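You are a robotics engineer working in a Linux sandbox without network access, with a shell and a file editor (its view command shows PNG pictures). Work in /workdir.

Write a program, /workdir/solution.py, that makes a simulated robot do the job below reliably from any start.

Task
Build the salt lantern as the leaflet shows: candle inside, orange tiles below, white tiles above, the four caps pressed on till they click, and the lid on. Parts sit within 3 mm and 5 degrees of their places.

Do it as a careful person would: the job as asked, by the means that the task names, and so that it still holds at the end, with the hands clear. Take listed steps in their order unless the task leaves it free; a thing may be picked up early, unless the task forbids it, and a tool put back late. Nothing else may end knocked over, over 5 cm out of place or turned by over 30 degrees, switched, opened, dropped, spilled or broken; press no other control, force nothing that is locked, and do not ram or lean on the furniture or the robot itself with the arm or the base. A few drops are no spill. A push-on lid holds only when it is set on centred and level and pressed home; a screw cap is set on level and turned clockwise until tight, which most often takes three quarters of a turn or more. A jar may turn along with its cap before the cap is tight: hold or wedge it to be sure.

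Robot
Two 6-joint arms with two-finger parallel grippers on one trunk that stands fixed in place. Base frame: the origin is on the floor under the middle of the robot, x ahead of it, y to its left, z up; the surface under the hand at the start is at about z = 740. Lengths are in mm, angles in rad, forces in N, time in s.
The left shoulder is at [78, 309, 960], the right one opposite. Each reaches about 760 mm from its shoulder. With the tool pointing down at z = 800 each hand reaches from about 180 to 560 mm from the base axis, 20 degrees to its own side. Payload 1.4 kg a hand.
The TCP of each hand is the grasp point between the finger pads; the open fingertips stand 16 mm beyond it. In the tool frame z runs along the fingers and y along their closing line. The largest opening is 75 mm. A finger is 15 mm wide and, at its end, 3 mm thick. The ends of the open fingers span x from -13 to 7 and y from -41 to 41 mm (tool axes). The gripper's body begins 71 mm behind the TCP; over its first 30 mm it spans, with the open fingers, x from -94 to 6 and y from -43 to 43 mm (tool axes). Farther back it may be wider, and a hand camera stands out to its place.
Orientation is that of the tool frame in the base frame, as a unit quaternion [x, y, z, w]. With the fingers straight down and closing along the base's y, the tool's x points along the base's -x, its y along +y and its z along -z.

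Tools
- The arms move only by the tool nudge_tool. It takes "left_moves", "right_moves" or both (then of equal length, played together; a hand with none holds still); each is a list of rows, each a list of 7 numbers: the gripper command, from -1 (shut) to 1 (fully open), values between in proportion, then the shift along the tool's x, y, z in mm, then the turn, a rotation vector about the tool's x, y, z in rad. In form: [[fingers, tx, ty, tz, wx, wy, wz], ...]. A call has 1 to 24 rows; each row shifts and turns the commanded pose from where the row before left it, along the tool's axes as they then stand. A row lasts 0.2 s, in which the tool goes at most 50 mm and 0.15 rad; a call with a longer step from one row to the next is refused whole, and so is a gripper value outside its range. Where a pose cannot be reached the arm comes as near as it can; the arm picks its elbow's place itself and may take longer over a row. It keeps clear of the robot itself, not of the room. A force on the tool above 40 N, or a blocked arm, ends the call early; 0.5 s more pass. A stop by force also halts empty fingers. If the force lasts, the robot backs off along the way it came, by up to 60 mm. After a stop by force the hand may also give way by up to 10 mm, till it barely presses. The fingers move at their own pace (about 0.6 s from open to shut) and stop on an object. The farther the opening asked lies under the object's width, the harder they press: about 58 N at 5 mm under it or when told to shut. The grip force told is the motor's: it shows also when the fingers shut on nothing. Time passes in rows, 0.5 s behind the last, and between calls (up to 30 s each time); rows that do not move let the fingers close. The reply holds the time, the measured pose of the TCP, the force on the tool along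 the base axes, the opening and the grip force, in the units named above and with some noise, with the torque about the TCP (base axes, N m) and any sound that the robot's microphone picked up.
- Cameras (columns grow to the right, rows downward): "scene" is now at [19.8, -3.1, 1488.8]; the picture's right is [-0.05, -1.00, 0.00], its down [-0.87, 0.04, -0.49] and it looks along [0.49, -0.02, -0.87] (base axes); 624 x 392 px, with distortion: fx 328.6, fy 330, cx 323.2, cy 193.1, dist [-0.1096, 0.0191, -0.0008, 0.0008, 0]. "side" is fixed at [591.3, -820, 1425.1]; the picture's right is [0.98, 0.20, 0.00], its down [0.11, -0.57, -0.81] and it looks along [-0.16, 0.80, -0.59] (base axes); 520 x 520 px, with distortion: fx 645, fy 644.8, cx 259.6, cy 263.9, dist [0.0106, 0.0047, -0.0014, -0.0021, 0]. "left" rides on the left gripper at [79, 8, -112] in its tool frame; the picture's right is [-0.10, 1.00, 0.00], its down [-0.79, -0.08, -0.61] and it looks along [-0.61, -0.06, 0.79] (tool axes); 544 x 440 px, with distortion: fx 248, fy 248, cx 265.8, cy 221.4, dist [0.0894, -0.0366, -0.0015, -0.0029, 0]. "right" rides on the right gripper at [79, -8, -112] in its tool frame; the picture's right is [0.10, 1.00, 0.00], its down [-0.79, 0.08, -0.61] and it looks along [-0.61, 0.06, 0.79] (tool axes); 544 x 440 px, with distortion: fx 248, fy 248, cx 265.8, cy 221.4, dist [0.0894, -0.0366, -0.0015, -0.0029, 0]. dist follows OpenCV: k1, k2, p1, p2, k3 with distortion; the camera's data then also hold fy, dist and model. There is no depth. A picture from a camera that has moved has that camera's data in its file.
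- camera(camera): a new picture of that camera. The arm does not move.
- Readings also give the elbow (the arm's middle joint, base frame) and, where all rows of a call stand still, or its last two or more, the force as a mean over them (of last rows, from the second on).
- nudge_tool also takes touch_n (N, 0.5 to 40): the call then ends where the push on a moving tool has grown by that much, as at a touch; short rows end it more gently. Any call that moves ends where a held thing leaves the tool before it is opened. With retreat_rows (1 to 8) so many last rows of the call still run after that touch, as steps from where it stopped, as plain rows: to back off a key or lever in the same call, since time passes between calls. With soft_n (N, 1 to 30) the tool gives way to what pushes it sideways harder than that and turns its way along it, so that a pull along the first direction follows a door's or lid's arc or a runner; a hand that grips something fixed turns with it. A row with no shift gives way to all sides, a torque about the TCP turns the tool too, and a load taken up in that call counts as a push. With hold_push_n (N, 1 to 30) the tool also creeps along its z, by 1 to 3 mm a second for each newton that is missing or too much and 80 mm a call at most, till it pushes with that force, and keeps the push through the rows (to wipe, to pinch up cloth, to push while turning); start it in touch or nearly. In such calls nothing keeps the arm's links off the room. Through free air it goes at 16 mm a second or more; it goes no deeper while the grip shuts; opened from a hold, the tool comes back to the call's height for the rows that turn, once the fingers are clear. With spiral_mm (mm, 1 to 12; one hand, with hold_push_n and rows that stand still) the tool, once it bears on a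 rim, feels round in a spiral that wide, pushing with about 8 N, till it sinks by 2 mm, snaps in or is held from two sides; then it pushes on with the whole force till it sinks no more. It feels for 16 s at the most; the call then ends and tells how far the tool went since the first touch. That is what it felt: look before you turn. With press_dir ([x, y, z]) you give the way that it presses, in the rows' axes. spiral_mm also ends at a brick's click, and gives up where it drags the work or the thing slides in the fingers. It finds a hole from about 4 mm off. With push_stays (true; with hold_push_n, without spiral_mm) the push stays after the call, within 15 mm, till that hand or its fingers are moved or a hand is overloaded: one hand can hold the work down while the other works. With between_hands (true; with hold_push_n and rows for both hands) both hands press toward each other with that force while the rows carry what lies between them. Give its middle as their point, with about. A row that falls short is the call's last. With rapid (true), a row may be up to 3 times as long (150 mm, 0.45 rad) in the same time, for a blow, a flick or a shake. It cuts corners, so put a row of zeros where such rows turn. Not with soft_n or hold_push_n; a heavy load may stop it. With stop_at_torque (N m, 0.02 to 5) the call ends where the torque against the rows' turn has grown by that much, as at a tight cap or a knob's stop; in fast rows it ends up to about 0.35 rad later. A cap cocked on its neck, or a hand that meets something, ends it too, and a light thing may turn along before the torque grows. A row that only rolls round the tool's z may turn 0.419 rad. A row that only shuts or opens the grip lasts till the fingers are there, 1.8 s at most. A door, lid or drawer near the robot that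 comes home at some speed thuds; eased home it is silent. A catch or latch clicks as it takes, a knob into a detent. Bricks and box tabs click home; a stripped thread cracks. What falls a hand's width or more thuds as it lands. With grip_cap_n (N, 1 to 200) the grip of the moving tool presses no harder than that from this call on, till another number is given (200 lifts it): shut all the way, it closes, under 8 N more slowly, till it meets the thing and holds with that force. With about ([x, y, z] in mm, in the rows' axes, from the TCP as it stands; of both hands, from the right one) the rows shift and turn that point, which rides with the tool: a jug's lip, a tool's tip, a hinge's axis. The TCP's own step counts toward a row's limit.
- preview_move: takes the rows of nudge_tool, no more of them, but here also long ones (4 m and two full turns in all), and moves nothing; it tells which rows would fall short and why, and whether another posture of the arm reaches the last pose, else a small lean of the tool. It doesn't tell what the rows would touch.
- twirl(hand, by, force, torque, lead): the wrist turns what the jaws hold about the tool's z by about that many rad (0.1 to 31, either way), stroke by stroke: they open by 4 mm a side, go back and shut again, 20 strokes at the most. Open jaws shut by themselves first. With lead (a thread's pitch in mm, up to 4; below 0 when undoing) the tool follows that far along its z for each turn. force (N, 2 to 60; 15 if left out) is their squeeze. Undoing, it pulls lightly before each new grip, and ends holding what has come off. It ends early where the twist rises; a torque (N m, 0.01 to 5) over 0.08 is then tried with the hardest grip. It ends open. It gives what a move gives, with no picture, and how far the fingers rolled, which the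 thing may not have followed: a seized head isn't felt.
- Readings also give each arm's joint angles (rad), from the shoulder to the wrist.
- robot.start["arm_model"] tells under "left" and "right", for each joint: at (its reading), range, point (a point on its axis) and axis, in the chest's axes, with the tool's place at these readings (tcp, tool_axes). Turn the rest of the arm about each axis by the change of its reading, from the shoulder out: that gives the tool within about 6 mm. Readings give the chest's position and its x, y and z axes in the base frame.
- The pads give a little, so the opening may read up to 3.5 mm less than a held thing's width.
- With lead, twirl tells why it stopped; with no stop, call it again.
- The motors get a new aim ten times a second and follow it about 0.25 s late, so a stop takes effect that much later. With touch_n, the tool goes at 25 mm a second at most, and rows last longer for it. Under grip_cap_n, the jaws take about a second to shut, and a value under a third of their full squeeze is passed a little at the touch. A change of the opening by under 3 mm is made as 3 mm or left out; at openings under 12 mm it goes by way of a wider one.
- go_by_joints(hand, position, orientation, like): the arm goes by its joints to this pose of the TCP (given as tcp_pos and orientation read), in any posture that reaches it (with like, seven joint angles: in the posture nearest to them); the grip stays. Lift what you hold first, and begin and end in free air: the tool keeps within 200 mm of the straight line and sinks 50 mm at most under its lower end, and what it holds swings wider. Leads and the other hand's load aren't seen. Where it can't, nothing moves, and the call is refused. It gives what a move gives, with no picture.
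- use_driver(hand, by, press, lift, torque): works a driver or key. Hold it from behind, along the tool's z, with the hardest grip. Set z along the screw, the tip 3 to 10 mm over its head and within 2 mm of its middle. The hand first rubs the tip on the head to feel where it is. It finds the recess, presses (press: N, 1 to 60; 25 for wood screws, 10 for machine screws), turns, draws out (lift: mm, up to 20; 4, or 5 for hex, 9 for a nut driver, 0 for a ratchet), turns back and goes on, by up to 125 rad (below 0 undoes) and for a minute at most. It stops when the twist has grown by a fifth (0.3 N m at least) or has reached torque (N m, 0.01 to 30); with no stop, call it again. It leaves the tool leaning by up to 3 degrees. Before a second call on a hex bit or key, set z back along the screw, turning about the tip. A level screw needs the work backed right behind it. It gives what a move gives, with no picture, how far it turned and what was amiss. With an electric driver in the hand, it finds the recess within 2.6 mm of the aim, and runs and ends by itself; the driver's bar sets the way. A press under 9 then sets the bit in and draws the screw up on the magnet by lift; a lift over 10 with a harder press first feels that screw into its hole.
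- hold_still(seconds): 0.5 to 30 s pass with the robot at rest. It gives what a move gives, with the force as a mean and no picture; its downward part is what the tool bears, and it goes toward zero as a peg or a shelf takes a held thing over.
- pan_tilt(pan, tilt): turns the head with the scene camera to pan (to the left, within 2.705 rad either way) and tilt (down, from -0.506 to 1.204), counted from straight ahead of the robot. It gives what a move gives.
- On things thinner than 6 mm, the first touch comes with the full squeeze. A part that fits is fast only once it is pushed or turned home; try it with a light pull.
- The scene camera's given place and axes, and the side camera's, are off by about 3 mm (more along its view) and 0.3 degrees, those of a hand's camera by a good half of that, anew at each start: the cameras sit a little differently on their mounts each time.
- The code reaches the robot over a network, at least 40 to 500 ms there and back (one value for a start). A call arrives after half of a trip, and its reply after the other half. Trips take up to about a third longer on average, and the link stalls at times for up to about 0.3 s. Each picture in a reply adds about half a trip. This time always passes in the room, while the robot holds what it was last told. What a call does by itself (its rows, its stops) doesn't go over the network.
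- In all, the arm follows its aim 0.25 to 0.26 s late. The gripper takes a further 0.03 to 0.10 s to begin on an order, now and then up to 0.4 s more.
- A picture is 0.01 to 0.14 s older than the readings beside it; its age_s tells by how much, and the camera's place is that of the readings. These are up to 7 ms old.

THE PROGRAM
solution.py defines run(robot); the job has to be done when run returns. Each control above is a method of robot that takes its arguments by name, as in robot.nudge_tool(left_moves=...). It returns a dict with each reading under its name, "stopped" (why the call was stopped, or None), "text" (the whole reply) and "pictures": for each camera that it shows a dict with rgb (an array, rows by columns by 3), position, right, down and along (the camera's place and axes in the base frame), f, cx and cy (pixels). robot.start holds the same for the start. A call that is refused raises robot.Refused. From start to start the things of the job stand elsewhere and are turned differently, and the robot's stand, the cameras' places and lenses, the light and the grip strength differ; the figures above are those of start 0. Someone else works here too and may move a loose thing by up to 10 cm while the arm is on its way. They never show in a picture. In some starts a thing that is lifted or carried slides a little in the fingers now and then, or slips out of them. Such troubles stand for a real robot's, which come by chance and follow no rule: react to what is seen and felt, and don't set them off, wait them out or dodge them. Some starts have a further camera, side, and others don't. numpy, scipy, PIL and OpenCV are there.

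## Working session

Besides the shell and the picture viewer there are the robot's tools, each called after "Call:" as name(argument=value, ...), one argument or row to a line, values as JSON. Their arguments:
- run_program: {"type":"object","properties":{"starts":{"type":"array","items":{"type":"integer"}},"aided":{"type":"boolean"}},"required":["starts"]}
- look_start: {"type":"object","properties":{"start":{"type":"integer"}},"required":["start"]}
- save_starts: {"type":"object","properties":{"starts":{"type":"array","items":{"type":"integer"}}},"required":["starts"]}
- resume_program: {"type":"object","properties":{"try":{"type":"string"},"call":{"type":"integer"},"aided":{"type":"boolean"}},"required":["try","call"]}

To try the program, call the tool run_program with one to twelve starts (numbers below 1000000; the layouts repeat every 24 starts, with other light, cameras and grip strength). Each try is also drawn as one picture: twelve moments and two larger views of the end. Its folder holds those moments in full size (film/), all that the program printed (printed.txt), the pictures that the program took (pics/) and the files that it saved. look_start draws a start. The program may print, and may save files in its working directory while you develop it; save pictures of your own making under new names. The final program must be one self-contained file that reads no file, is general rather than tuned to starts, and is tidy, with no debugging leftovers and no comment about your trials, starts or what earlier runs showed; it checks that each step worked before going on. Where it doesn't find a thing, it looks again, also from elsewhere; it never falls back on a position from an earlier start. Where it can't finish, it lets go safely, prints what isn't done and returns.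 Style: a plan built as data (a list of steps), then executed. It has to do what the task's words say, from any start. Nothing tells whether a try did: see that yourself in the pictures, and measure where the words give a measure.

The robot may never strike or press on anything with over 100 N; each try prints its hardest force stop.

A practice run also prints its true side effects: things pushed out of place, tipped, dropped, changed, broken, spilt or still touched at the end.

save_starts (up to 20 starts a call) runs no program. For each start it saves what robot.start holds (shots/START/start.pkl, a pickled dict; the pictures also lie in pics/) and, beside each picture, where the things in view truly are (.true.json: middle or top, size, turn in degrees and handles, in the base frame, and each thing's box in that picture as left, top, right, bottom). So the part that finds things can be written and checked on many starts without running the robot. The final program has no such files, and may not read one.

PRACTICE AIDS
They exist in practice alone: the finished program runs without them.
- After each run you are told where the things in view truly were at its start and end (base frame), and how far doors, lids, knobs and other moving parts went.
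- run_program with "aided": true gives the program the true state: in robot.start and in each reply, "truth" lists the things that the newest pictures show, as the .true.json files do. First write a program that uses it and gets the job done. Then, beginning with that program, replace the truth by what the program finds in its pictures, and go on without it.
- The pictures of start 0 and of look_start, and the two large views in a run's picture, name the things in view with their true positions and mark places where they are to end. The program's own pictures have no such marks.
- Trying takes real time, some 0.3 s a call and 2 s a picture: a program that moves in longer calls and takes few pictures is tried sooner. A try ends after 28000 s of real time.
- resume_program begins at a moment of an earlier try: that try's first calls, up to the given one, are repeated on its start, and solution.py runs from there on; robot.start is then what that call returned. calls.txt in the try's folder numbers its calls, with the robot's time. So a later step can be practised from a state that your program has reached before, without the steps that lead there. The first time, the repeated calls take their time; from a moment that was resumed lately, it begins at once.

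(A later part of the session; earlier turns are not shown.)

```bash
cd /workdir && sed -n 60,181p src/a_geom.py
```

```text
    pose[:3, :3] = cv2.Rodrigues(np.array(vector[3:], float))[0]
    return pose


def to_vector(pose):
    return np.r_[pose[:3, 3], Rotation.from_matrix(pose[:3, :3]).as_rotvec()]


def inverse(pose):
    return np.linalg.inv(pose)


def apply(pose, points):
    """Points in a pose's parent axes; an array of poses gives a row of points for each."""
    offset = pose[:3, 3] if pose.ndim == 2 else pose[:, None, :3, 3]
    return np.asarray(points, float) @ pose[..., :3, :3].swapaxes(-1, -2) + offset


def yaw_of(pose):
    return np.arctan2(pose[1, 0], pose[0, 0])


def lean_of(pose):
    return np.arccos(np.clip(pose[2, 2], -1, 1))


def adjoint(pose):
    """Carries a small motion (shift, turn) from a pose's own axes to its parent's."""
    out = np.zeros((6, 6))
    out[:3, :3] = out[3:, 3:] = pose[:3, :3]
    out[:3, 3:] = np.cross(pose[:3, 3], pose[:3, :3].T).T
    return out


def spread(*values):
    """Six standard deviations, given in mm and degrees."""
    return np.array(values, float) * [1, 1, 1, DEG, DEG, DEG]


def between(start, end, count):
    """Poses along the straight way from start (left out) to end."""
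    swing = to_vector(inverse(start) @ end)[3:]
    travel = end[:3, 3] - start[:3, 3]
    return np.array([shift(*travel * t) @ start @ to_pose(np.r_[0, 0, 0, swing * t])
                     for t in np.arange(1, count + 1) / count])


# ---------------------------------------------------------------- kinematics

DOWN = np.diag([-1.0, 1, -1, 1])
WRIST_TO_TCP = shift(44, 0, 166.3)
UPPER_ARM, FOREARM, WRIST = 264.0, (245.0, 60.0), 74.0
LOWER_LIMITS = np.array([-2.583, -1.535, 0.25, -1.535, 0.035, -2.059])
UPPER_LIMITS = np.array([3.019, 2.059, 3.054, 1.535, 3.106, 2.059])


def pointing(heading, tilt):
    """Tool pointing down, then tilted so that the fingers reach out toward the heading."""
    return turn(Z, heading) @ turn(Y, -tilt) @ DOWN


def links(side, q):
    """Frames of the six joints and of the tool."""
    s, q = SIDES[side], np.moveaxis(np.asarray(q, float), -1, 0)
    steps = (shift(60, 300 * s, 960) @ turn(Z, -s * q[0]),
             shift(20) @ turn(Y, q[1]),
             shift(z=UPPER_ARM) @ turn(Y, q[2] - np.pi / 2),
             shift(FOREARM[0], 0, FOREARM[1]) @ turn(Y, q[3] - np.pi / 2),
             shift(z=-WRIST) @ turn(X, s * (q[4] - np.pi / 2)),
             turn(Z, s * q[5]),
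             DOWN @ WRIST_TO_TCP)
    return list(itertools.accumulate(steps, np.matmul))


def tool_pose(side, q):
    return links(side, q)[-1]


def joint_angles(side, pose):
    """Joint angles for one or many tool poses; the elbow passes its limit where a pose is out of reach."""
    s = SIDES[side]
    wrist = pose @ inverse(WRIST_TO_TCP) @ DOWN
    x, y, z = np.moveaxis(wrist[..., :3, 3] - [60, 300 * s, 960], -1, 0)
    azimuth = np.arctan2(y, x)
    m = turn(Z, -azimuth) @ wrist
    pitch = np.arctan2(m[..., 0, 2], m[..., 2, 2])
    out, up = np.hypot(x, y) - 20 + WRIST * np.sin(pitch), z + WRIST * np.cos(pitch)
    fore = np.hypot(*FOREARM)
    cos = np.clip((out ** 2 + up ** 2 - UPPER_ARM ** 2 - fore ** 2) / (2 * UPPER_ARM * fore), -1, 1)
    bend = np.arccos(cos)
    shoulder = np.arctan2(out, up) - np.arctan2(fore * np.sin(bend), UPPER_ARM + fore * cos)
    elbow = bend + np.arctan2(FOREARM[1], FOREARM[0])
    return np.stack([-s * azimuth, shoulder, elbow, pitch + np.pi - shoulder - elbow,
                     np.pi / 2 - s * np.arcsin(np.clip(m[..., 1, 2], -1, 1)),
                     s * np.arctan2(m[..., 1, 0], m[..., 1, 1])], -1)


def joint_room(q):
    """How far the joints are from their nearest limit, in rad."""
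    return np.minimum(q - LOWER_LIMITS, UPPER_LIMITS - q).min(-1)


def joint_twists(side, q):
    """Columns: the tool's motion (about the base's origin) for a turn of each joint."""
    s, frames = SIDES[side], links(side, q)
    axes = np.array([sign * frame[:3, axis] for frame, axis, sign
                     in zip(frames, (Z, Y, Y, Y, X, Z), (-s, 1, 1, 1, s, s))])
    return np.c_[np.cross([frame[:3, 3] for frame in frames[:6]], axes), axes].T


def joint_torques(twists, point, force):
    """Joint torques (N m) from a force (N) at a point."""
    return twists.T @ np.r_[force, np.cross(point, force)] / 1000


def gravity_torques(side, q, load):
    """Rough joint torques from the arm's own weight and a load (kg) in the fingers."""
    frames, twists = links(side, q), joint_twists(side, q)
    masses = ((1, 1.2, (0, 0, 130)), (2, 1.0, (130, 0, 40)), (3, 0.4, (0, 0, -50)),
              (6, 0.8, (-35, 0, -110)), (6, load, (0, 0, 0)))
    return sum(joint_torques(twists, apply(frames[link], centre), (0, 0, -9.8 * mass))
               * (np.arange(6) <= link) for link, mass, centre in masses)
```

```bash
cd /workdir && wc -l src/*.py && cp -r src tmp/src_v5 && cat src/a_geom.py src/b_shapes.py
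```

```text
   181 src/a_geom.py
   217 src/b_shapes.py
   278 src/c_vision.py
   323 src/d_world.py
   311 src/e_motion.py
   155 src/f_survey.py
   250 src/g_plan.py
   213 src/h_find.py
   196 src/i_hand.py
   181 src/j_run.py
   205 src/z_dev.py
  2510 total
"""Builds the salt lantern: candle, posts, orange and white tiles, frame, caps and lid.

Every part has an edge model. Each picture is fitted with these models, and one Kalman
filter holds the poses of the parts together with the errors of the arms and cameras.
Lengths are in mm, and poses are 4 x 4 matrices in the base frame unless told otherwise.
"""
import contextlib
import copy
import functools
import itertools
import re
from dataclasses import dataclass, field
from types import SimpleNamespace

import cv2
import numpy as np
from scipy.ndimage import gaussian_filter
from scipy.sparse.csgraph import dijkstra
from scipy.spatial import cKDTree
from scipy.spatial.transform import Rotation

TABLE = 740.0
MAT = 1.3                       # the mat hides this much of whatever stands on it
DEG = np.pi / 180
SIDES = {"left": 1, "right": -1}
CORNERS = ((-1, -1), (1, -1), (1, 1), (-1, 1))
X, Y, Z = 0, 1, 2


class Trouble(Exception):
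    """A step can't go on the way it was planned."""


# ---------------------------------------------------------------- geometry

def shift(x=0.0, y=0.0, z=0.0):
    pose = np.eye(4)
    pose[:3, 3] = x, y, z
    return pose


def turn(axis, angle):
    """Rotation about X, Y or Z; an array of angles gives an array of poses."""
    angle = np.asarray(angle, float)
    pose = np.zeros(angle.shape + (4, 4)) + np.eye(4)
    i, j = (axis + 1) % 3, (axis + 2) % 3
    pose[..., i, i] = pose[..., j, j] = np.cos(angle)
    pose[..., j, i] = np.sin(angle)
    pose[..., i, j] = -np.sin(angle)
    return pose


def spot(x, y, z, yaw=0.0):
    return shift(x, y, z) @ turn(Z, yaw)


def to_pose(vector):
    """Pose from a shift and a rotation vector."""
    pose = shift(*vector[:3])
    pose[:3, :3] = cv2.Rodrigues(np.array(vector[3:], float))[0]
    return pose


def to_vector(pose):
    return np.r_[pose[:3, 3], Rotation.from_matrix(pose[:3, :3]).as_rotvec()]


def inverse(pose):
    return np.linalg.inv(pose)


def apply(pose, points):
    """Points in a pose's parent axes; an array of poses gives a row of points for each."""
    offset = pose[:3, 3] if pose.ndim == 2 else pose[:, None, :3, 3]
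    return np.asarray(points, float) @ pose[..., :3, :3].swapaxes(-1, -2) + offset


def yaw_of(pose):
    return np.arctan2(pose[1, 0], pose[0, 0])


def lean_of(pose):
    return np.arccos(np.clip(pose[2, 2], -1, 1))


def adjoint(pose):
    """Carries a small motion (shift, turn) from a pose's own axes to its parent's."""
    out = np.zeros((6, 6))
    out[:3, :3] = out[3:, 3:] = pose[:3, :3]
    out[:3, 3:] = np.cross(pose[:3, 3], pose[:3, :3].T).T
    return out


def spread(*values):
    """Six standard deviations, given in mm and degrees."""
    return np.array(values, float) * [1, 1, 1, DEG, DEG, DEG]


def between(start, end, count):
    """Poses along the straight way from start (left out) to end."""
    swing = to_vector(inverse(start) @ end)[3:]
    travel = end[:3, 3] - start[:3, 3]
    return np.array([shift(*travel * t) @ start @ to_pose(np.r_[0, 0, 0, swing * t])
                     for t in np.arange(1, count + 1) / count])


# ---------------------------------------------------------------- kinematics

DOWN = np.diag([-1.0, 1, -1, 1])
WRIST_TO_TCP = shift(44, 0, 166.3)
UPPER_ARM, FOREARM, WRIST = 264.0, (245.0, 60.0), 74.0
LOWER_LIMITS = np.array([-2.583, -1.535, 0.25, -1.535, 0.035, -2.059])
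UPPER_LIMITS = np.array([3.019, 2.059, 3.054, 1.535, 3.106, 2.059])


def pointing(heading, tilt):
    """Tool pointing down, then tilted so that the fingers reach out toward the heading."""
    return turn(Z, heading) @ turn(Y, -tilt) @ DOWN


def links(side, q):
    """Frames of the six joints and of the tool."""
    s, q = SIDES[side], np.moveaxis(np.asarray(q, float), -1, 0)
    steps = (shift(60, 300 * s, 960) @ turn(Z, -s * q[0]),
             shift(20) @ turn(Y, q[1]),
             shift(z=UPPER_ARM) @ turn(Y, q[2] - np.pi / 2),
             shift(FOREARM[0], 0, FOREARM[1]) @ turn(Y, q[3] - np.pi / 2),
             shift(z=-WRIST) @ turn(X, s * (q[4] - np.pi / 2)),
             turn(Z, s * q[5]),
             DOWN @ WRIST_TO_TCP)
    return list(itertools.accumulate(steps, np.matmul))


def tool_pose(side, q):
    return links(side, q)[-1]


def joint_angles(side, pose):
    """Joint angles for one or many tool poses; the elbow passes its limit where a pose is out of reach."""
    s = SIDES[side]
    wrist = pose @ inverse(WRIST_TO_TCP) @ DOWN
    x, y, z = np.moveaxis(wrist[..., :3, 3] - [60, 300 * s, 960], -1, 0)
    azimuth = np.arctan2(y, x)
    m = turn(Z, -azimuth) @ wrist
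    pitch = np.arctan2(m[..., 0, 2], m[..., 2, 2])
    out, up = np.hypot(x, y) - 20 + WRIST * np.sin(pitch), z + WRIST * np.cos(pitch)
    fore = np.hypot(*FOREARM)
    cos = np.clip((out ** 2 + up ** 2 - UPPER_ARM ** 2 - fore ** 2) / (2 * UPPER_ARM * fore), -1, 1)
    bend = np.arccos(cos)
    shoulder = np.arctan2(out, up) - np.arctan2(fore * np.sin(bend), UPPER_ARM + fore * cos)
    elbow = bend + np.arctan2(FOREARM[1], FOREARM[0])
    return np.stack([-s * azimuth, shoulder, elbow, pitch + np.pi - shoulder - elbow,
                     np.pi / 2 - s * np.arcsin(np.clip(m[..., 1, 2], -1, 1)),
                     s * np.arctan2(m[..., 1, 0], m[..., 1, 1])], -1)


def joint_room(q):
    """How far the joints are from their nearest limit, in rad."""
    return np.minimum(q - LOWER_LIMITS, UPPER_LIMITS - q).min(-1)


def joint_twists(side, q):
    """Columns: the tool's motion (about the base's origin) for a turn of each joint."""
    s, frames = SIDES[side], links(side, q)
    axes = np.array([sign * frame[:3, axis] for frame, axis, sign
                     in zip(frames, (Z, Y, Y, Y, X, Z), (-s, 1, 1, 1, s, s))])
    return np.c_[np.cross([frame[:3, 3] for frame in frames[:6]], axes), axes].T


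def joint_torques(twists, point, force):
    """Joint torques (N m) from a force (N) at a point."""
    return twists.T @ np.r_[force, np.cross(point, force)] / 1000


def gravity_torques(side, q, load):
    """Rough joint torques from the arm's own weight and a load (kg) in the fingers."""
    frames, twists = links(side, q), joint_twists(side, q)
    masses = ((1, 1.2, (0, 0, 130)), (2, 1.0, (130, 0, 40)), (3, 0.4, (0, 0, -50)),
              (6, 0.8, (-35, 0, -110)), (6, load, (0, 0, 0)))
    return sum(joint_torques(twists, apply(frames[link], centre), (0, 0, -9.8 * mass))
               * (np.arange(6) <= link) for link, mass, centre in masses)


# ---------------------------------------------------------------- shapes

SOCKET, SOCKET_FLOOR, RECESS_FLOOR, BASE_TOP = 47.0, 15.0, 19.5, 27.0
POST_LENGTH, PIN_TOP, PIN = 117.0, 138.0, 49.0
TILE_HEIGHT, FRAME_HEIGHT, PLUG_HEIGHT, STAND_HEIGHT = 52.0, 11.0, 6.0, 14.0
FRAME_SEAT = SOCKET_FLOOR + POST_LENGTH
FRAME_TOP = FRAME_SEAT + FRAME_HEIGHT


def rectangle(a, b, x=0.0, y=0.0):
    return np.array(CORNERS) * [a, b] + [x, y]


def circle(radius, x=0.0, y=0.0, count=24):
    angles = np.arange(count) * 2 * np.pi / count
    radius *= 1 + (np.pi / count) ** 2 / 3
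    return np.c_[x + radius * np.cos(angles), y + radius * np.sin(angles)]


def ring(outline, z):
    points = np.c_[outline, np.full(len(outline), z)]
    return np.stack([points, np.roll(points, -1, 0)], 1)


def uprights(outline, low, high):
    return np.array([[(x, y, low), (x, y, high)] for x, y in outline], float)


def prism(outline, low, high):
    return [ring(outline, low), ring(outline, high), uprights(outline, low, high)]


def box(a, b, low, high, x=0.0, y=0.0):
    return (x - a, y - b, low), (x + a, y + b, high)


def four_ways(a, b, low, high, x, y):
    """A box and its three copies, a quarter turn apart."""
    return [box(a, b, low, high, x, y), box(b, a, low, high, -y, x),
            box(a, b, low, high, -x, -y), box(b, a, low, high, y, -x)]


class Shape:
    """A part in its own axes, with the origin in the middle of its foot.

    edges are what a camera sees of it; boxes and rods (x, y, radius, low, high) are
    what it hides; bulk is the boxes that a hand keeps clear of.
    """

    def __init__(self, colour, edges, boxes=(), rods=(), bulk=None, mass=0.0):
        self.colour, self.mass = colour, mass
        self.edges = np.concatenate([np.zeros((0, 2, 3)), *edges])
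        self.boxes = np.array(boxes, float).reshape(-1, 2, 3)
        self.rods = np.array(rods, float).reshape(-1, 5)
        if bulk is None:
            bulk = list(boxes) + [box(r, r, low, high, x, y) for x, y, r, low, high in rods]
        self.bulk = np.array(bulk, float)
        self.low, self.high = self.bulk[:, 0].min(0), self.bulk[:, 1].max(0)
        self.centre = (self.low + self.high) / 2
        self.skin = np.concatenate([box_points(*corners, 11) for corners in self.bulk])
        self.spheres = np.c_[self.skin, np.zeros(len(self.skin))]
        self.corners = np.concatenate([self.edges[:, 0], *(box_points(*corners, 1000) for corners in self.boxes)])

    def faces(self):
        """Points all over the part, and for each the outward normal times its share of the area."""
        gap, patches = np.linalg.norm(self.high - self.low) / 11, []
        for (low, high), axis, end in itertools.product(self.boxes, range(3), (0, 1)):
            counts = np.where(np.arange(3) == axis, 1, np.ceil((high - low) / gap).clip(2)).astype(int)
            parts = (np.indices(counts).reshape(3, -1).T + 0.5) / counts
            parts[:, axis] = end
            area = np.delete(high - low, axis).prod() / len(parts) * (2 * end - 1)
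            patches += [(low + part * (high - low), np.eye(3)[axis] * area) for part in parts]
        for (x, y, radius, low, high), (a, b) in itertools.product(self.rods, circle(1, count=12)):
            count = int((high - low) / gap) + 1
            patches += [((x + a * radius, y + b * radius, z), np.array([a, b, 0]) * np.pi * radius * (high - low) / 6 / count)
                        for z in low + (np.arange(count) + 0.5) / count * (high - low)]
            patches += [((x + 0.7 * a * radius, y + 0.7 * b * radius, z), (0, 0, sign * np.pi * radius ** 2 / 12))
                        for z, sign in ((low, -1), (high, 1))]
        return tuple(np.array(column) for column in zip(*patches))

    def edges_from(self, eye):
        """The fixed edges and the outlines that the rods show to an eye."""
        edges = [self.edges]
        for x, y, radius, low, high in self.rods[self.rods[:, 4] - self.rods[:, 3] > 7]:
            away = eye[:2] - (x, y)
            angles = (np.arctan2(away[1], away[0]) + np.array([1, -1])
                      * np.arccos(min(1, radius / (np.linalg.norm(away) + 1e-6))))
            sides = np.c_[x + radius * np.cos(angles), y + radius * np.sin(angles)]
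            edges.append(uprights(sides, low + 1, high - 1))
        return np.concatenate(edges)

    def depth(self, eye, rays, skin=0.15):
        """How far each unit ray from the eye runs before it enters the part."""
        slope = 1 / np.where(abs(rays) < 1e-9, 1e-9, rays)
        a = (self.boxes[:, None, 0] + skin - eye) * slope
        b = (self.boxes[:, None, 1] - skin - eye) * slope
        enter, leave = list(np.minimum(a, b).max(2)), list(np.maximum(a, b).min(2))
        for x, y, radius, low, high in self.rods:
            away = eye[:2] - (x, y)
            flat, along = (rays[:, :2] ** 2).sum(1) + 1e-12, rays[:, :2] @ away
            root = np.sqrt(np.maximum(along ** 2 - flat * (away @ away - (radius - 2 * skin) ** 2), 0))
            a, b = (low + skin - eye[2]) * slope[:, 2], (high - skin - eye[2]) * slope[:, 2]
            enter.append(np.maximum((-along - root) / flat, np.minimum(a, b)))
            leave.append(np.minimum((-along + root) / flat, np.maximum(a, b)))
        enter, leave = np.array(enter), np.array(leave)
        return np.where((enter < leave) & (leave > 0), enter, np.inf).min(0, initial=np.inf)


def box_points(low, high, gap):
    """Points on the faces of a box."""
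    axes = [np.linspace(a, b, int(np.ceil((b - a) / gap)) + 1) for a, b in zip(low, high)]
    points = np.stack(np.meshgrid(*axes), -1).reshape(-1, 3)
    return points[((points == low) | (points == high)).any(1)]


def base_shape():
    sockets = [rectangle(11.55, 11.55, a * SOCKET, b * SOCKET) for a, b in CORNERS]
    edges = prism(rectangle(69.9, 69.9), 0, BASE_TOP) + [ring(circle(20), BASE_TOP)]
    edges += [ring(circle(20), RECESS_FLOOR)] + [ring(socket, BASE_TOP) for socket in sockets]
    boxes = [box(69.9, 69.9, 0, SOCKET_FLOOR)] + four_ways(5.675, 69.9, 0, BASE_TOP, 64.225, 0)
    boxes += four_ways(24.95, 35.45, 0, BASE_TOP, 44.95, 0) + four_ways(3, 3, 0, BASE_TOP, 17.3, 17.3)
    return Shape("slate", edges, boxes, bulk=[box(70, 70, 0, BASE_TOP)])


def post_shape():
    w, g, d = 10.85, 4.5, 6.0
    outline = [(-w, -w), (w, -w), (w, -g), (d, -g), (d, g), (w, g),
               (w, w), (g, w), (g, d), (-g, d), (-g, w), (-w, w)]
    boxes = [((x0, y0, 0), (x1, y1, POST_LENGTH)) for x0, y0, x1, y1
             in ((-w, -w, d, d), (-w, -w, w, -g), (-w, -w, -g, w), (g, g, w, w))]
    return Shape("walnut", prism(outline, 0, POST_LENGTH) + [ring(circle(2.2, -2, -2, 8), PIN_TOP)],
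                 boxes, [(-2, -2, 3, POST_LENGTH, PIN_TOP)],
                 [box(11, 11, 0, POST_LENGTH), box(3, 3, POST_LENGTH, PIN_TOP, -2, -2)], mass=0.04)


def frame_shape():
    edges = prism(rectangle(63, 63), 0, FRAME_HEIGHT) + prism(rectangle(30, 30), 0, FRAME_HEIGHT)[:2]
    edges += [ring(circle(4.1, a * PIN, b * PIN, 12), FRAME_HEIGHT) for a, b in CORNERS]
    return Shape("walnut", edges, four_ways(16.5, 63, 0, FRAME_HEIGHT, 46.5, 0), mass=0.09)


def lid_shape():
    dots = [ring(circle(2.62, x, y, 8), 9.45) for x, y in circle(22.46, count=12)]
    return Shape("brass", [ring(rectangle(34.9, 34.9), 8.9), ring(circle(8.35), 30)] + dots,
                 [box(34.9, 34.9, PLUG_HEIGHT, 8.9), box(29, 29, 0, PLUG_HEIGHT)],
                 [(0, 0, 9.85, 18.5, 29.8)], mass=0.2)


def block_shape(colour, a, b, height, mass=0.0):
    return Shape(colour, prism(rectangle(a, b), 0, height), [box(a, b, 0, height)], mass=mass)


SHAPES = {
    "plate": Shape("black", [], [box(125, 435, 797, 853, 45)]),
    "base": base_shape(),
    "holder": block_shape("wood", 65, 65, 28.9),
    "rack": block_shape("wood", 114.9, 84.9, 25),
    "stand": Shape("wood", [], [box(48, 48, 0, STAND_HEIGHT - 0.5)]),
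    "post": post_shape(),
    "orange tile": block_shape("orange", 39.9, 3.7, TILE_HEIGHT, 0.07),
    "white tile": block_shape("white", 39.9, 3.7, TILE_HEIGHT, 0.07),
    "frame": frame_shape(),
    "lid": lid_shape(),
    "candle": Shape("white", [ring(circle(19), 0), ring(circle(19), 43.4)],
                    rods=[(0, 0, 19, 0, 43.4), (0, 0, 3.8, 43.4, 52.5), (0, 0, 2.6, 52.5, 60.5)],
                    bulk=[box(19, 19, 0, 44), box(4, 4, 44, 62)], mass=0.04),
    "cap": Shape("brass", [ring(circle(9, count=16), 0), ring(circle(9, count=16), 11.9),
                           ring(circle(4, count=12), 17), ring(circle(3.7, count=12), 0)],
                 rods=[(0, 0, 9, 0, 11.9), (0, 0, 6.5, 11.9, 14.5), (0, 0, 4, 14.5, 17)],
                 bulk=[box(9, 9, 0, 17)], mass=0.03),
}

FULL_OPENING = 75.0
# A finger in slices along the tool's z: z, near x, far x, thickness.
FINGER = np.array([(16.5, 6.5, 3, 2.7), (14, 6.7, -7.5, 3.1), (4.6, 7, -17.5, 4.6), (-12.7, 7.7, -30, 7.3),
                   (-34, 7.9, -52, 16.3), (-45, 8, -72, 21), (-51, 8, -93, 23.5), (-71, 10, -94, 25)])
FINGER_OUTLINE = np.array([(7.8, 21, -45.6), (7.7, 7.3, -12.75), (6.6, 2.75, 16.65), (5.9, 0.05, 16.5),
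                           (-7.5, 0.25, 13.9), (-17.5, 0.7, 4.6), (-37, 1.15, -23.1)])
PALM = (-94, -50, -101), (10, 50, -71)
FOREARM_SPHERES = np.array([(t * FOREARM[0], 0, t * FOREARM[1], 55) for t in np.linspace(0, 1, 5)])
SIGHT_LINE = np.linspace((0, 0, 12, 0), (79, 0, -112, 0), 16)
# The robot's plate, mast and shoulders, with the margin that it keeps to them.
ROBOT_BODY = np.array([box(124, 458, 700, 858, 44), box(70, 300, 850, 1500, -7),
                       box(66, 66, 850, 1045, 60, 300), box(66, 66, 850, 1045, 60, -300)], float)


def fingers_shape(width):
    """The outline that a hand's camera sees of its own fingers."""
    outline = FINGER_OUTLINE + [0, width / 2, 0]
    edges = np.stack([outline[:-1], outline[1:]], 1)
    return Shape("slate", [edges, edges * [1, -1, 1]], [PALM])


def finger_slices(width):
    """Corner points of each slice of each finger, in the tool's axes."""
    return np.array([[[(x, sign * (width / 2 + y), z) for x in (near, far) for y in (0, thick)]
                      for z, near, far, thick in FINGER] for sign in (1, -1)])


@functools.lru_cache(None)
def hand_spheres(side, width):
    """The hand as spheres (x, y, z, radius) in the tool's axes."""
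    points = [box_points(*PALM, 13)]
    for z in (16.5, 14, 9, 3, -4, -12, -21, -31, -39, -46, -51, -61):
        near, far, thick = (np.interp(-z, -FINGER[:, 0], FINGER[:, i]) for i in (1, 2, 3))
        points += [[(x, sign * (width / 2 + y), z)] for sign in (1, -1) for y in (0, thick)
                   for x in np.linspace(far, near, int((near - far) / 9) + 2)]
    points.append([(x, y, z) for x, z in ((10, -60), (10, -66), (10, -77), (10, -90))
                   for y in np.linspace(-40, 40, 13)])
    points = np.concatenate(points)
    camera = np.array([86, 8 * SIDES[side], -121])
    bar = [(*(camera + t * ((-10, 0, -135) - camera)), 7) for t in np.linspace(0.2, 1, 8)]
    wrist = [(-44, 0, z, 42) for z in (-120, -160, -200)]
    return np.r_[np.c_[points, np.zeros(len(points))], [(*camera, 18)], bar, wrist]
```

```bash
cd /workdir && cat src/e_motion.py
```

```text
# ---------------------------------------------------------------- moving

STIFFNESS = np.array([80, 80, 80, 10, 10, 10.0])                    # N m for each rad
STICTION = np.array([0.2, 0.4, -0.45, 0.55, 0.4, 0.35]) * DEG       # about what a joint stays behind
APPROACH = 45.0                                                     # a hand comes down from this far above
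PARKED = {"left": spot(275, 385, 975) @ DOWN, "right": spot(215, -500, 975) @ DOWN}
HAND_BULK = np.array([((-95, -65, -240), (15, 65, 17)), ((0, -30, -145), (105, 30, -100))], float)


def other_side(side):
    return next(name for name in SIDES if name != side)


@dataclass(eq=False)
class Obstacle:
    pose: np.ndarray
    boxes: np.ndarray
    owner: object = None


def at_rest(world, without=()):
    """The things that no hand holds, as obstacles."""
    return [Obstacle(world.pose(thing), thing.shape.bulk, thing)
            for thing in world.things if not thing.hand and thing not in without]


def chunks(mask, size=200):
    """The indices at which a mask is set, a few at a time."""
    indices = np.flatnonzero(mask)
    return [indices[first:first + size] for first in range(0, len(indices), size)]


def gaps(tools, spheres, obstacles, far=40.0):
    """For each tool pose, the gap between the spheres and each obstacle, up to far."""
    points = apply(tools, spheres[:, :3])
    low, high = (points - spheres[:, 3:]).min(1) - far, (points + spheres[:, 3:]).max(1) + far
    out = np.full((len(tools), len(obstacles)), float(far))
    for index, obstacle in enumerate(obstacles):
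        for corners in obstacle.boxes:
            middle, half = apply(obstacle.pose, corners.mean(0)), (corners[1] - corners[0]) / 2
            extent = abs(obstacle.pose[:3, :3]) @ half
            near = ((middle + extent > low) & (middle - extent < high)).all(1)
            if near.any():
                beyond = abs((points[near] - middle) @ obstacle.pose[:3, :3]) - half
                gap = np.linalg.norm(beyond.clip(0), axis=2) + beyond.max(2).clip(None, 0) - spheres[:, 3]
                out[near, index] = np.minimum(out[near, index], gap.min(1))
    return out


def find_route(side, start, goal, spheres, obstacles, rng, wanted=16.0):
    """Joint waypoints from one tool pose to another that keep clear of the obstacles.

    Near its ends, a route may pass an obstacle as closely as those ends do.
    """
    ends = np.array([start, goal])
    end_gaps = np.minimum(gaps(ends, spheres, obstacles) - 1.5, wanted)

    def is_free(a, b, near):
        tools = tool_pose(side, np.linspace(a, b, int(abs(a - b).max() / 0.02) + 3))
        away = np.linalg.norm(tools[:, None, :3, 3] - ends[:, :3, 3], axis=2)
        needed = (end_gaps + 0.2 * (away[..., None] - near).clip(0)).min(1).clip(None, wanted)
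        return (gaps(tools, spheres, obstacles, wanted + 1) >= needed).all()

    poses = [start, goal] + [shift(z=up) @ end for end in ends for up in (25, 50, 80, 110, 150, 190)]
    for near in (12, 40, 80, 120):
        nodes = joint_angles(side, np.array(poses))
        usable = (joint_room(nodes) > 0.07) & (gaps(np.array(poses), spheres, obstacles).min(1) > end_gaps.min())
        nodes = nodes[usable | (np.arange(len(nodes)) < 2)]
        tips = tool_pose(side, nodes)[:, :3, 3]
        cost = (np.linalg.norm(tips[:, None] - tips, axis=2) + 100 * abs(nodes[:, None] - nodes).max(2) + 30)
        checked = np.eye(len(nodes), dtype=bool)
        while (~checked).any() and checked.sum() < 500:
            lengths, before = dijkstra(cost, indices=0, return_predecessors=True)
            if not np.isfinite(lengths[1]):
                break
            path = [1]
            while path[0]:
                path.insert(0, before[path[0]])
            for a, b in zip(path, path[1:]):
                if not checked[a, b]:
                    checked[a, b] = checked[b, a] = True
                    if not is_free(nodes[a], nodes[b], near):
                        cost[a, b] = cost[b, a] = 0
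                        break
            else:
                return nodes[path]
        for _ in range(25):
            pose = between(start, goal, 8)[rng.integers(8)]
            pose[:3, 3] += rng.uniform((-160, -90, 0), (90, 90, 200))
            poses.append(pose @ turn(Y, rng.uniform(-0.3, 0.4)))
    raise Trouble(f"no free way for the {side} hand")


class Palette:
    """Learns from pictures of known things which tones each colour takes on, and how far the mat goes."""
    lowest, steps, size = np.array([-3.2, -3.2, -0.45]), np.array([0.15, 0.08, 0.02]), (32, 48, 40)

    def __init__(self):
        self.counts = {name: np.zeros(self.size) for name in COLOURS}
        self.mat = np.array([(400, 0), (400, 0)], float)

    def bins(self, view):
        bins = ((view.tones - self.lowest) / self.steps).astype(int)
        return np.ravel_multi_index(np.moveaxis(bins, -1, 0), self.size, "clip")

    def likelihood(self, view, name):
        return gaussian_filter(self.counts[name], 1.0).ravel()[self.bins(view)] / (self.counts[name].sum() + 1)

    def study(self, rig, view):
        """Learns from a picture, and returns what the known things should look like in it."""
        camera, rays, size = rig.world.camera(view), view.rays(), view.clear.shape
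        depth = ((camera[2, 3] - TABLE) / (-rays @ camera[2, :3]).clip(0.05)).reshape(size)
        colours = np.full(size, "mat", "U8")
        for thing in rig.world.things:
            own = depth_in([(thing.shape, rig.world.pose(thing))], camera, rays).reshape(size)
            colours[own < depth], depth = thing.shape.colour, np.minimum(own, depth)
        points = apply(camera, rays.reshape(size + (3,)) * depth[..., None])
        flat, area = points[..., :2], np.reshape(WORK_AREA, (2, 2)).T
        mat = (colours == "mat") & (view.colour("mat") > 0.9) & ((flat > area[0]) & (flat < area[1])).all(2)
        mat = np.r_[self.mat, flat[cv2.erode(mat * view.clear, np.ones((9, 9))) > 0]]
        self.mat = np.array([mat.min(0), mat.max(0)])
        leaflet = rig.room["leaflet"]
        open_air = depth_in([(Shape(None, [], leaflet.boxes), leaflet.pose)], camera, rays).reshape(size) > depth + 10
        on_mat = ((flat > self.mat[0] + 22) & (flat < self.mat[1] - 22)).all(2)
        within = on_mat * open_air * (colours != "black") * view.clear
        masks = {name: (colours == name).astype(np.uint8) for name in COLOURS}
        for name, mask in masks.items():
            seen = self.bins(view)[cv2.erode(mask, np.ones((3, 3))) * within > 0]
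            self.counts[name] += np.bincount(seen, minlength=np.prod(self.size)).reshape(self.size)
        return SimpleNamespace(depth=depth, points=points, within=within, masks=masks)


class Rig:
    """The robot, driven in true poses: the world model's errors are taken out of each command."""

    def __init__(self, robot):
        self.robot, self.world, self.palette, self.room = robot, World(), Palette(), {}
        self.unease = 0.0       # how much chance goes into the choice of grasps, so that a new try differs
        self.heard = ""         # what the replies have told since this was last emptied
        self.note(robot.start)
        self.command = {side: self.reading(side) for side in SIDES}
        self.opening = dict.fromkeys(SIDES, FULL_OPENING)
        self.trim = {side: np.zeros(6) for side in SIDES}
        for side in SIDES:
            self.world.view(side, robot.start["pictures"][side])

    def note(self, reply):
        self.reply = reply
        for side, arm in self.world.arms.items():
            arm.q, arm.width = joint_angles(side, self.reading(side)), reply[side + "_gripper_width"]

    def reading(self, side):
        pose = shift(*self.reply[side + "_tcp_pos"])
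        pose[:3, :3] = Rotation.from_quat(self.reply[side + "_orientation"]).as_matrix()
        return pose

    def play(self, side, joints):
        """Commands one set of joint angles a row."""
        poses, rows = [], []
        for pose in tool_pose(side, np.clip(joints, LOWER_LIMITS + 0.01, UPPER_LIMITS - 0.01)):
            last = poses[-1] if poses else self.command[side]
            step = to_vector(inverse(last) @ pose)
            poses += list(between(last, pose, int(max(np.linalg.norm(step[:3]) / 48, np.linalg.norm(step[3:]) / 0.145)) + 1))
        for last, pose in zip([self.command[side]] + poses, poses):
            rows.append([self.opening[side] / FULL_OPENING * 2 - 1] + to_vector(inverse(last) @ pose).tolist())
        for first in range(0, len(rows), 24):
            self.note(self.robot.nudge_tool(**{side + "_moves": rows[first:first + 24]}))
            self.command[side] = poses[min(first + 24, len(rows)) - 1]
            self.check_reply(side)

    def check_reply(self, side):
        self.heard += self.reply["text"]
        if self.reply["stopped"] or "out of reach" in self.reply["text"]:
            self.command[side], self.trim[side] = self.reading(side), np.zeros(6)
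            raise Trouble(f"the {side} arm fell short: {self.reply['stopped'] or 'out of reach'}")

    def restate(self, side):
        """Gives the command once more as a whole pose, since many rows don't quite add up to it."""
        pose = self.command[side]
        with contextlib.suppress(self.robot.Refused):
            self.note(self.robot.go_by_joints(hand=side, position=pose[:3, 3].tolist(),
                                              orientation=Rotation.from_matrix(pose[:3, :3]).as_quat().tolist(),
                                              like=list(self.reply[side + "_joint angles"])))
            self.check_reply(side)

    def commanded(self, side):
        return joint_angles(side, self.command[side])

    def joints_for(self, side, pose, force=(0, 0, 0)):
        """The command that brings the tool truly to a pose, and has it push there with a force."""
        q = joint_angles(side, pose)
        if joint_room(q) < 0:
            raise Trouble(f"the {side} arm can't reach that far")
        point, held = pose[:3, 3], self.world.held(side)
        weight = (0, 0, 9.8 * held.shape.mass if held else 0)
        give = joint_torques(joint_twists(side, q), point, np.add(force, weight)) / STIFFNESS
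        return q - self.world.joint_error(side, q) @ self.world.x + give + self.trim[side]

    def sweep(self, side, waypoints, pace=30.0, rest=1):
        """Goes through joint waypoints, easing in and out of each."""
        joints = [self.commanded(side)]
        for goal in waypoints:
            step = to_vector(inverse(tool_pose(side, joints[-1])) @ tool_pose(side, goal))
            count = int(max(np.linalg.norm(step[:3]), 330 * np.linalg.norm(step[3:])) / pace) + 2
            eased = (1 - np.cos(np.pi * np.arange(1, count + 1) / count)) / 2
            joints += list(joints[-1] + eased[:, None] * (goal - joints[-1]))
        self.play(side, joints[1:] + joints[-1:] * rest)

    def glide(self, side, pose, pace=12.0, rest=1):
        """Goes straight to a pose."""
        goal = tool_pose(side, self.joints_for(side, pose))
        count = int(np.linalg.norm(goal[:3, 3] - self.command[side][:3, 3]) / pace) + 1
        joints = list(joint_angles(side, between(self.command[side], goal, count)))
        self.play(side, joints + joints[-1:] * rest)

    def creep(self, side, pose, rows, force=(0, 0, 0), calm=True):
        """Goes a short way, shaking the joints a little so that their friction doesn't hold them back."""
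        start, goal = self.commanded(side), self.joints_for(side, pose, force)
        shakes = [3] * rows + [2, 1, 0, 0] * calm
        self.play(side, [start + (goal - start) * min(1, (row + 1) / rows) + STICTION * size * (-1) ** row
                         for row, size in enumerate(shakes)] + [goal] * (not calm))

    def settle(self, side, pose, tolerance, point, tries=3):
        """Works a point of the tool up to its place; tells whether it had to move."""
        def miss():
            return np.linalg.norm(apply(self.world.tool(side), point) - apply(pose, point))

        for attempt in range(tries):
            if miss() < tolerance:
                return attempt > 0
            if attempt:
                behind = joint_angles(side, pose) - self.world.true_joints(side)
                self.trim[side] += behind * min(0.6, 0.01 / abs(behind).max())
            self.creep(side, pose, 2)
        if miss() > 5:
            raise Trouble(f"the {side} hand doesn't get to its place")
        return True

    def grip(self, side, opening, rest=2):
        self.opening[side] = opening
        self.play(side, [self.commanded(side)] * rest)

    def rise(self, side):
        """Goes straight up, gently at first, till what the hand holds is clear, or its fingers can move freely."""
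        tool, held = self.world.tool(side), self.world.held(side)
        tools = np.array([shift(z=up) @ tool for up in np.arange(APPROACH, 130, 8)])
        if held:
            room = gaps(tools @ self.world.local(held), held.shape.spheres, at_rest(self.world), 4)
        else:
            spheres = np.concatenate([hand_spheres(side, opening) for opening in (0, 25, 50, 75)])
            room = gaps(tools, spheres[spheres[:, 2] > -60], at_rest(self.world), 7)
        self.creep(side, shift(z=15) @ tool, 3, calm=False)
        self.glide(side, tools[np.where(joint_room(joint_angles(side, tools)) > 0.05, room.min(1), -np.inf).argmax()])

    def standing(self, without=()):
        """The room and the things at rest in it, as obstacles."""
        return [*self.room.values(), *at_rest(self.world, without)]

    def obstacles(self, side):
        """Everything that a hand has to keep clear of."""
        return self.standing() + [Obstacle(self.world.tool(other_side(side)), HAND_BULK)]

    def leeway(self, side, tools, opening):
        """How far the joints stay from their limits at each tool pose; below 0 if the arm doesn't fit there."""
        true = joint_angles(side, tools)
        q = true - self.world.joint_error(side, joint_angles(side, PARKED[side])) @ self.world.x
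        room = np.minimum(joint_room(q), q[:, 2] - LOWER_LIMITS[2] - 0.19)
        for chunk in chunks(room > 0):
            walls = gaps(links(side, true[chunk])[2], FOREARM_SPHERES, [self.room["wall"], self.room["leaflet"]])
            body = gaps(tool_pose(side, q[chunk]), hand_spheres(side, opening), [self.room["body"]])
            room[chunk[(walls.min(1) < 20) | (body[:, 0] < 0)]] = -1
        return room

    def travel(self, side, goal):
        """Goes to a pose through free air."""
        spheres, held = hand_spheres(side, round(max(self.world.arms[side].width, self.opening[side]))), self.world.held(side)
        if held:
            skin = apply(self.world.local(held), held.shape.skin)
            spheres = np.r_[spheres, np.c_[skin, np.zeros(len(skin))]]
        self.trim[side] = np.zeros(6)
        ends = self.world.tool(side), goal
        readings = self.reading(side), tool_pose(side, self.joints_for(side, goal))
        # The robot minds its body by its readings, so the body also counts where they make it seem to be.
        seeming = [Obstacle(end @ inverse(read), ROBOT_BODY) for end, read in zip(ends, readings)]
        route = find_route(side, *ends, spheres, self.obstacles(side) + seeming, self.world.rng)
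        self.sweep(side, [self.joints_for(side, tool_pose(side, q)) for q in route[1:]], 24.0 if held else 30.0, 2)
        self.restate(side)
        if np.linalg.norm((self.reading(side) - self.command[side])[:3, 3]) > 18:
            raise Trouble(f"something holds the {side} hand back")

    def is_parked(self, side):
        return np.linalg.norm(self.world.tool(side)[:3, 3] - PARKED[side][:3, 3]) < 30

    def park(self, side):
        if not self.is_parked(side):
            self.travel(side, PARKED[side])

    def picture(self, name, fingers=False):
        view = self.world.view(name, self.robot.camera(camera=name)["pictures"][name])
        if fingers:
            self.world.fit_fingers(view)
        self.world.blank_robot(view)
        return view

    def look(self, name, but=(), fingers=False):
        """Takes a picture and fits all things at rest to it, but for some."""
        view = self.picture(name, fingers)
        view.placed = self.world.fit(view, [t for t in self.world.things if not t.hand and t not in but])
        return view
```

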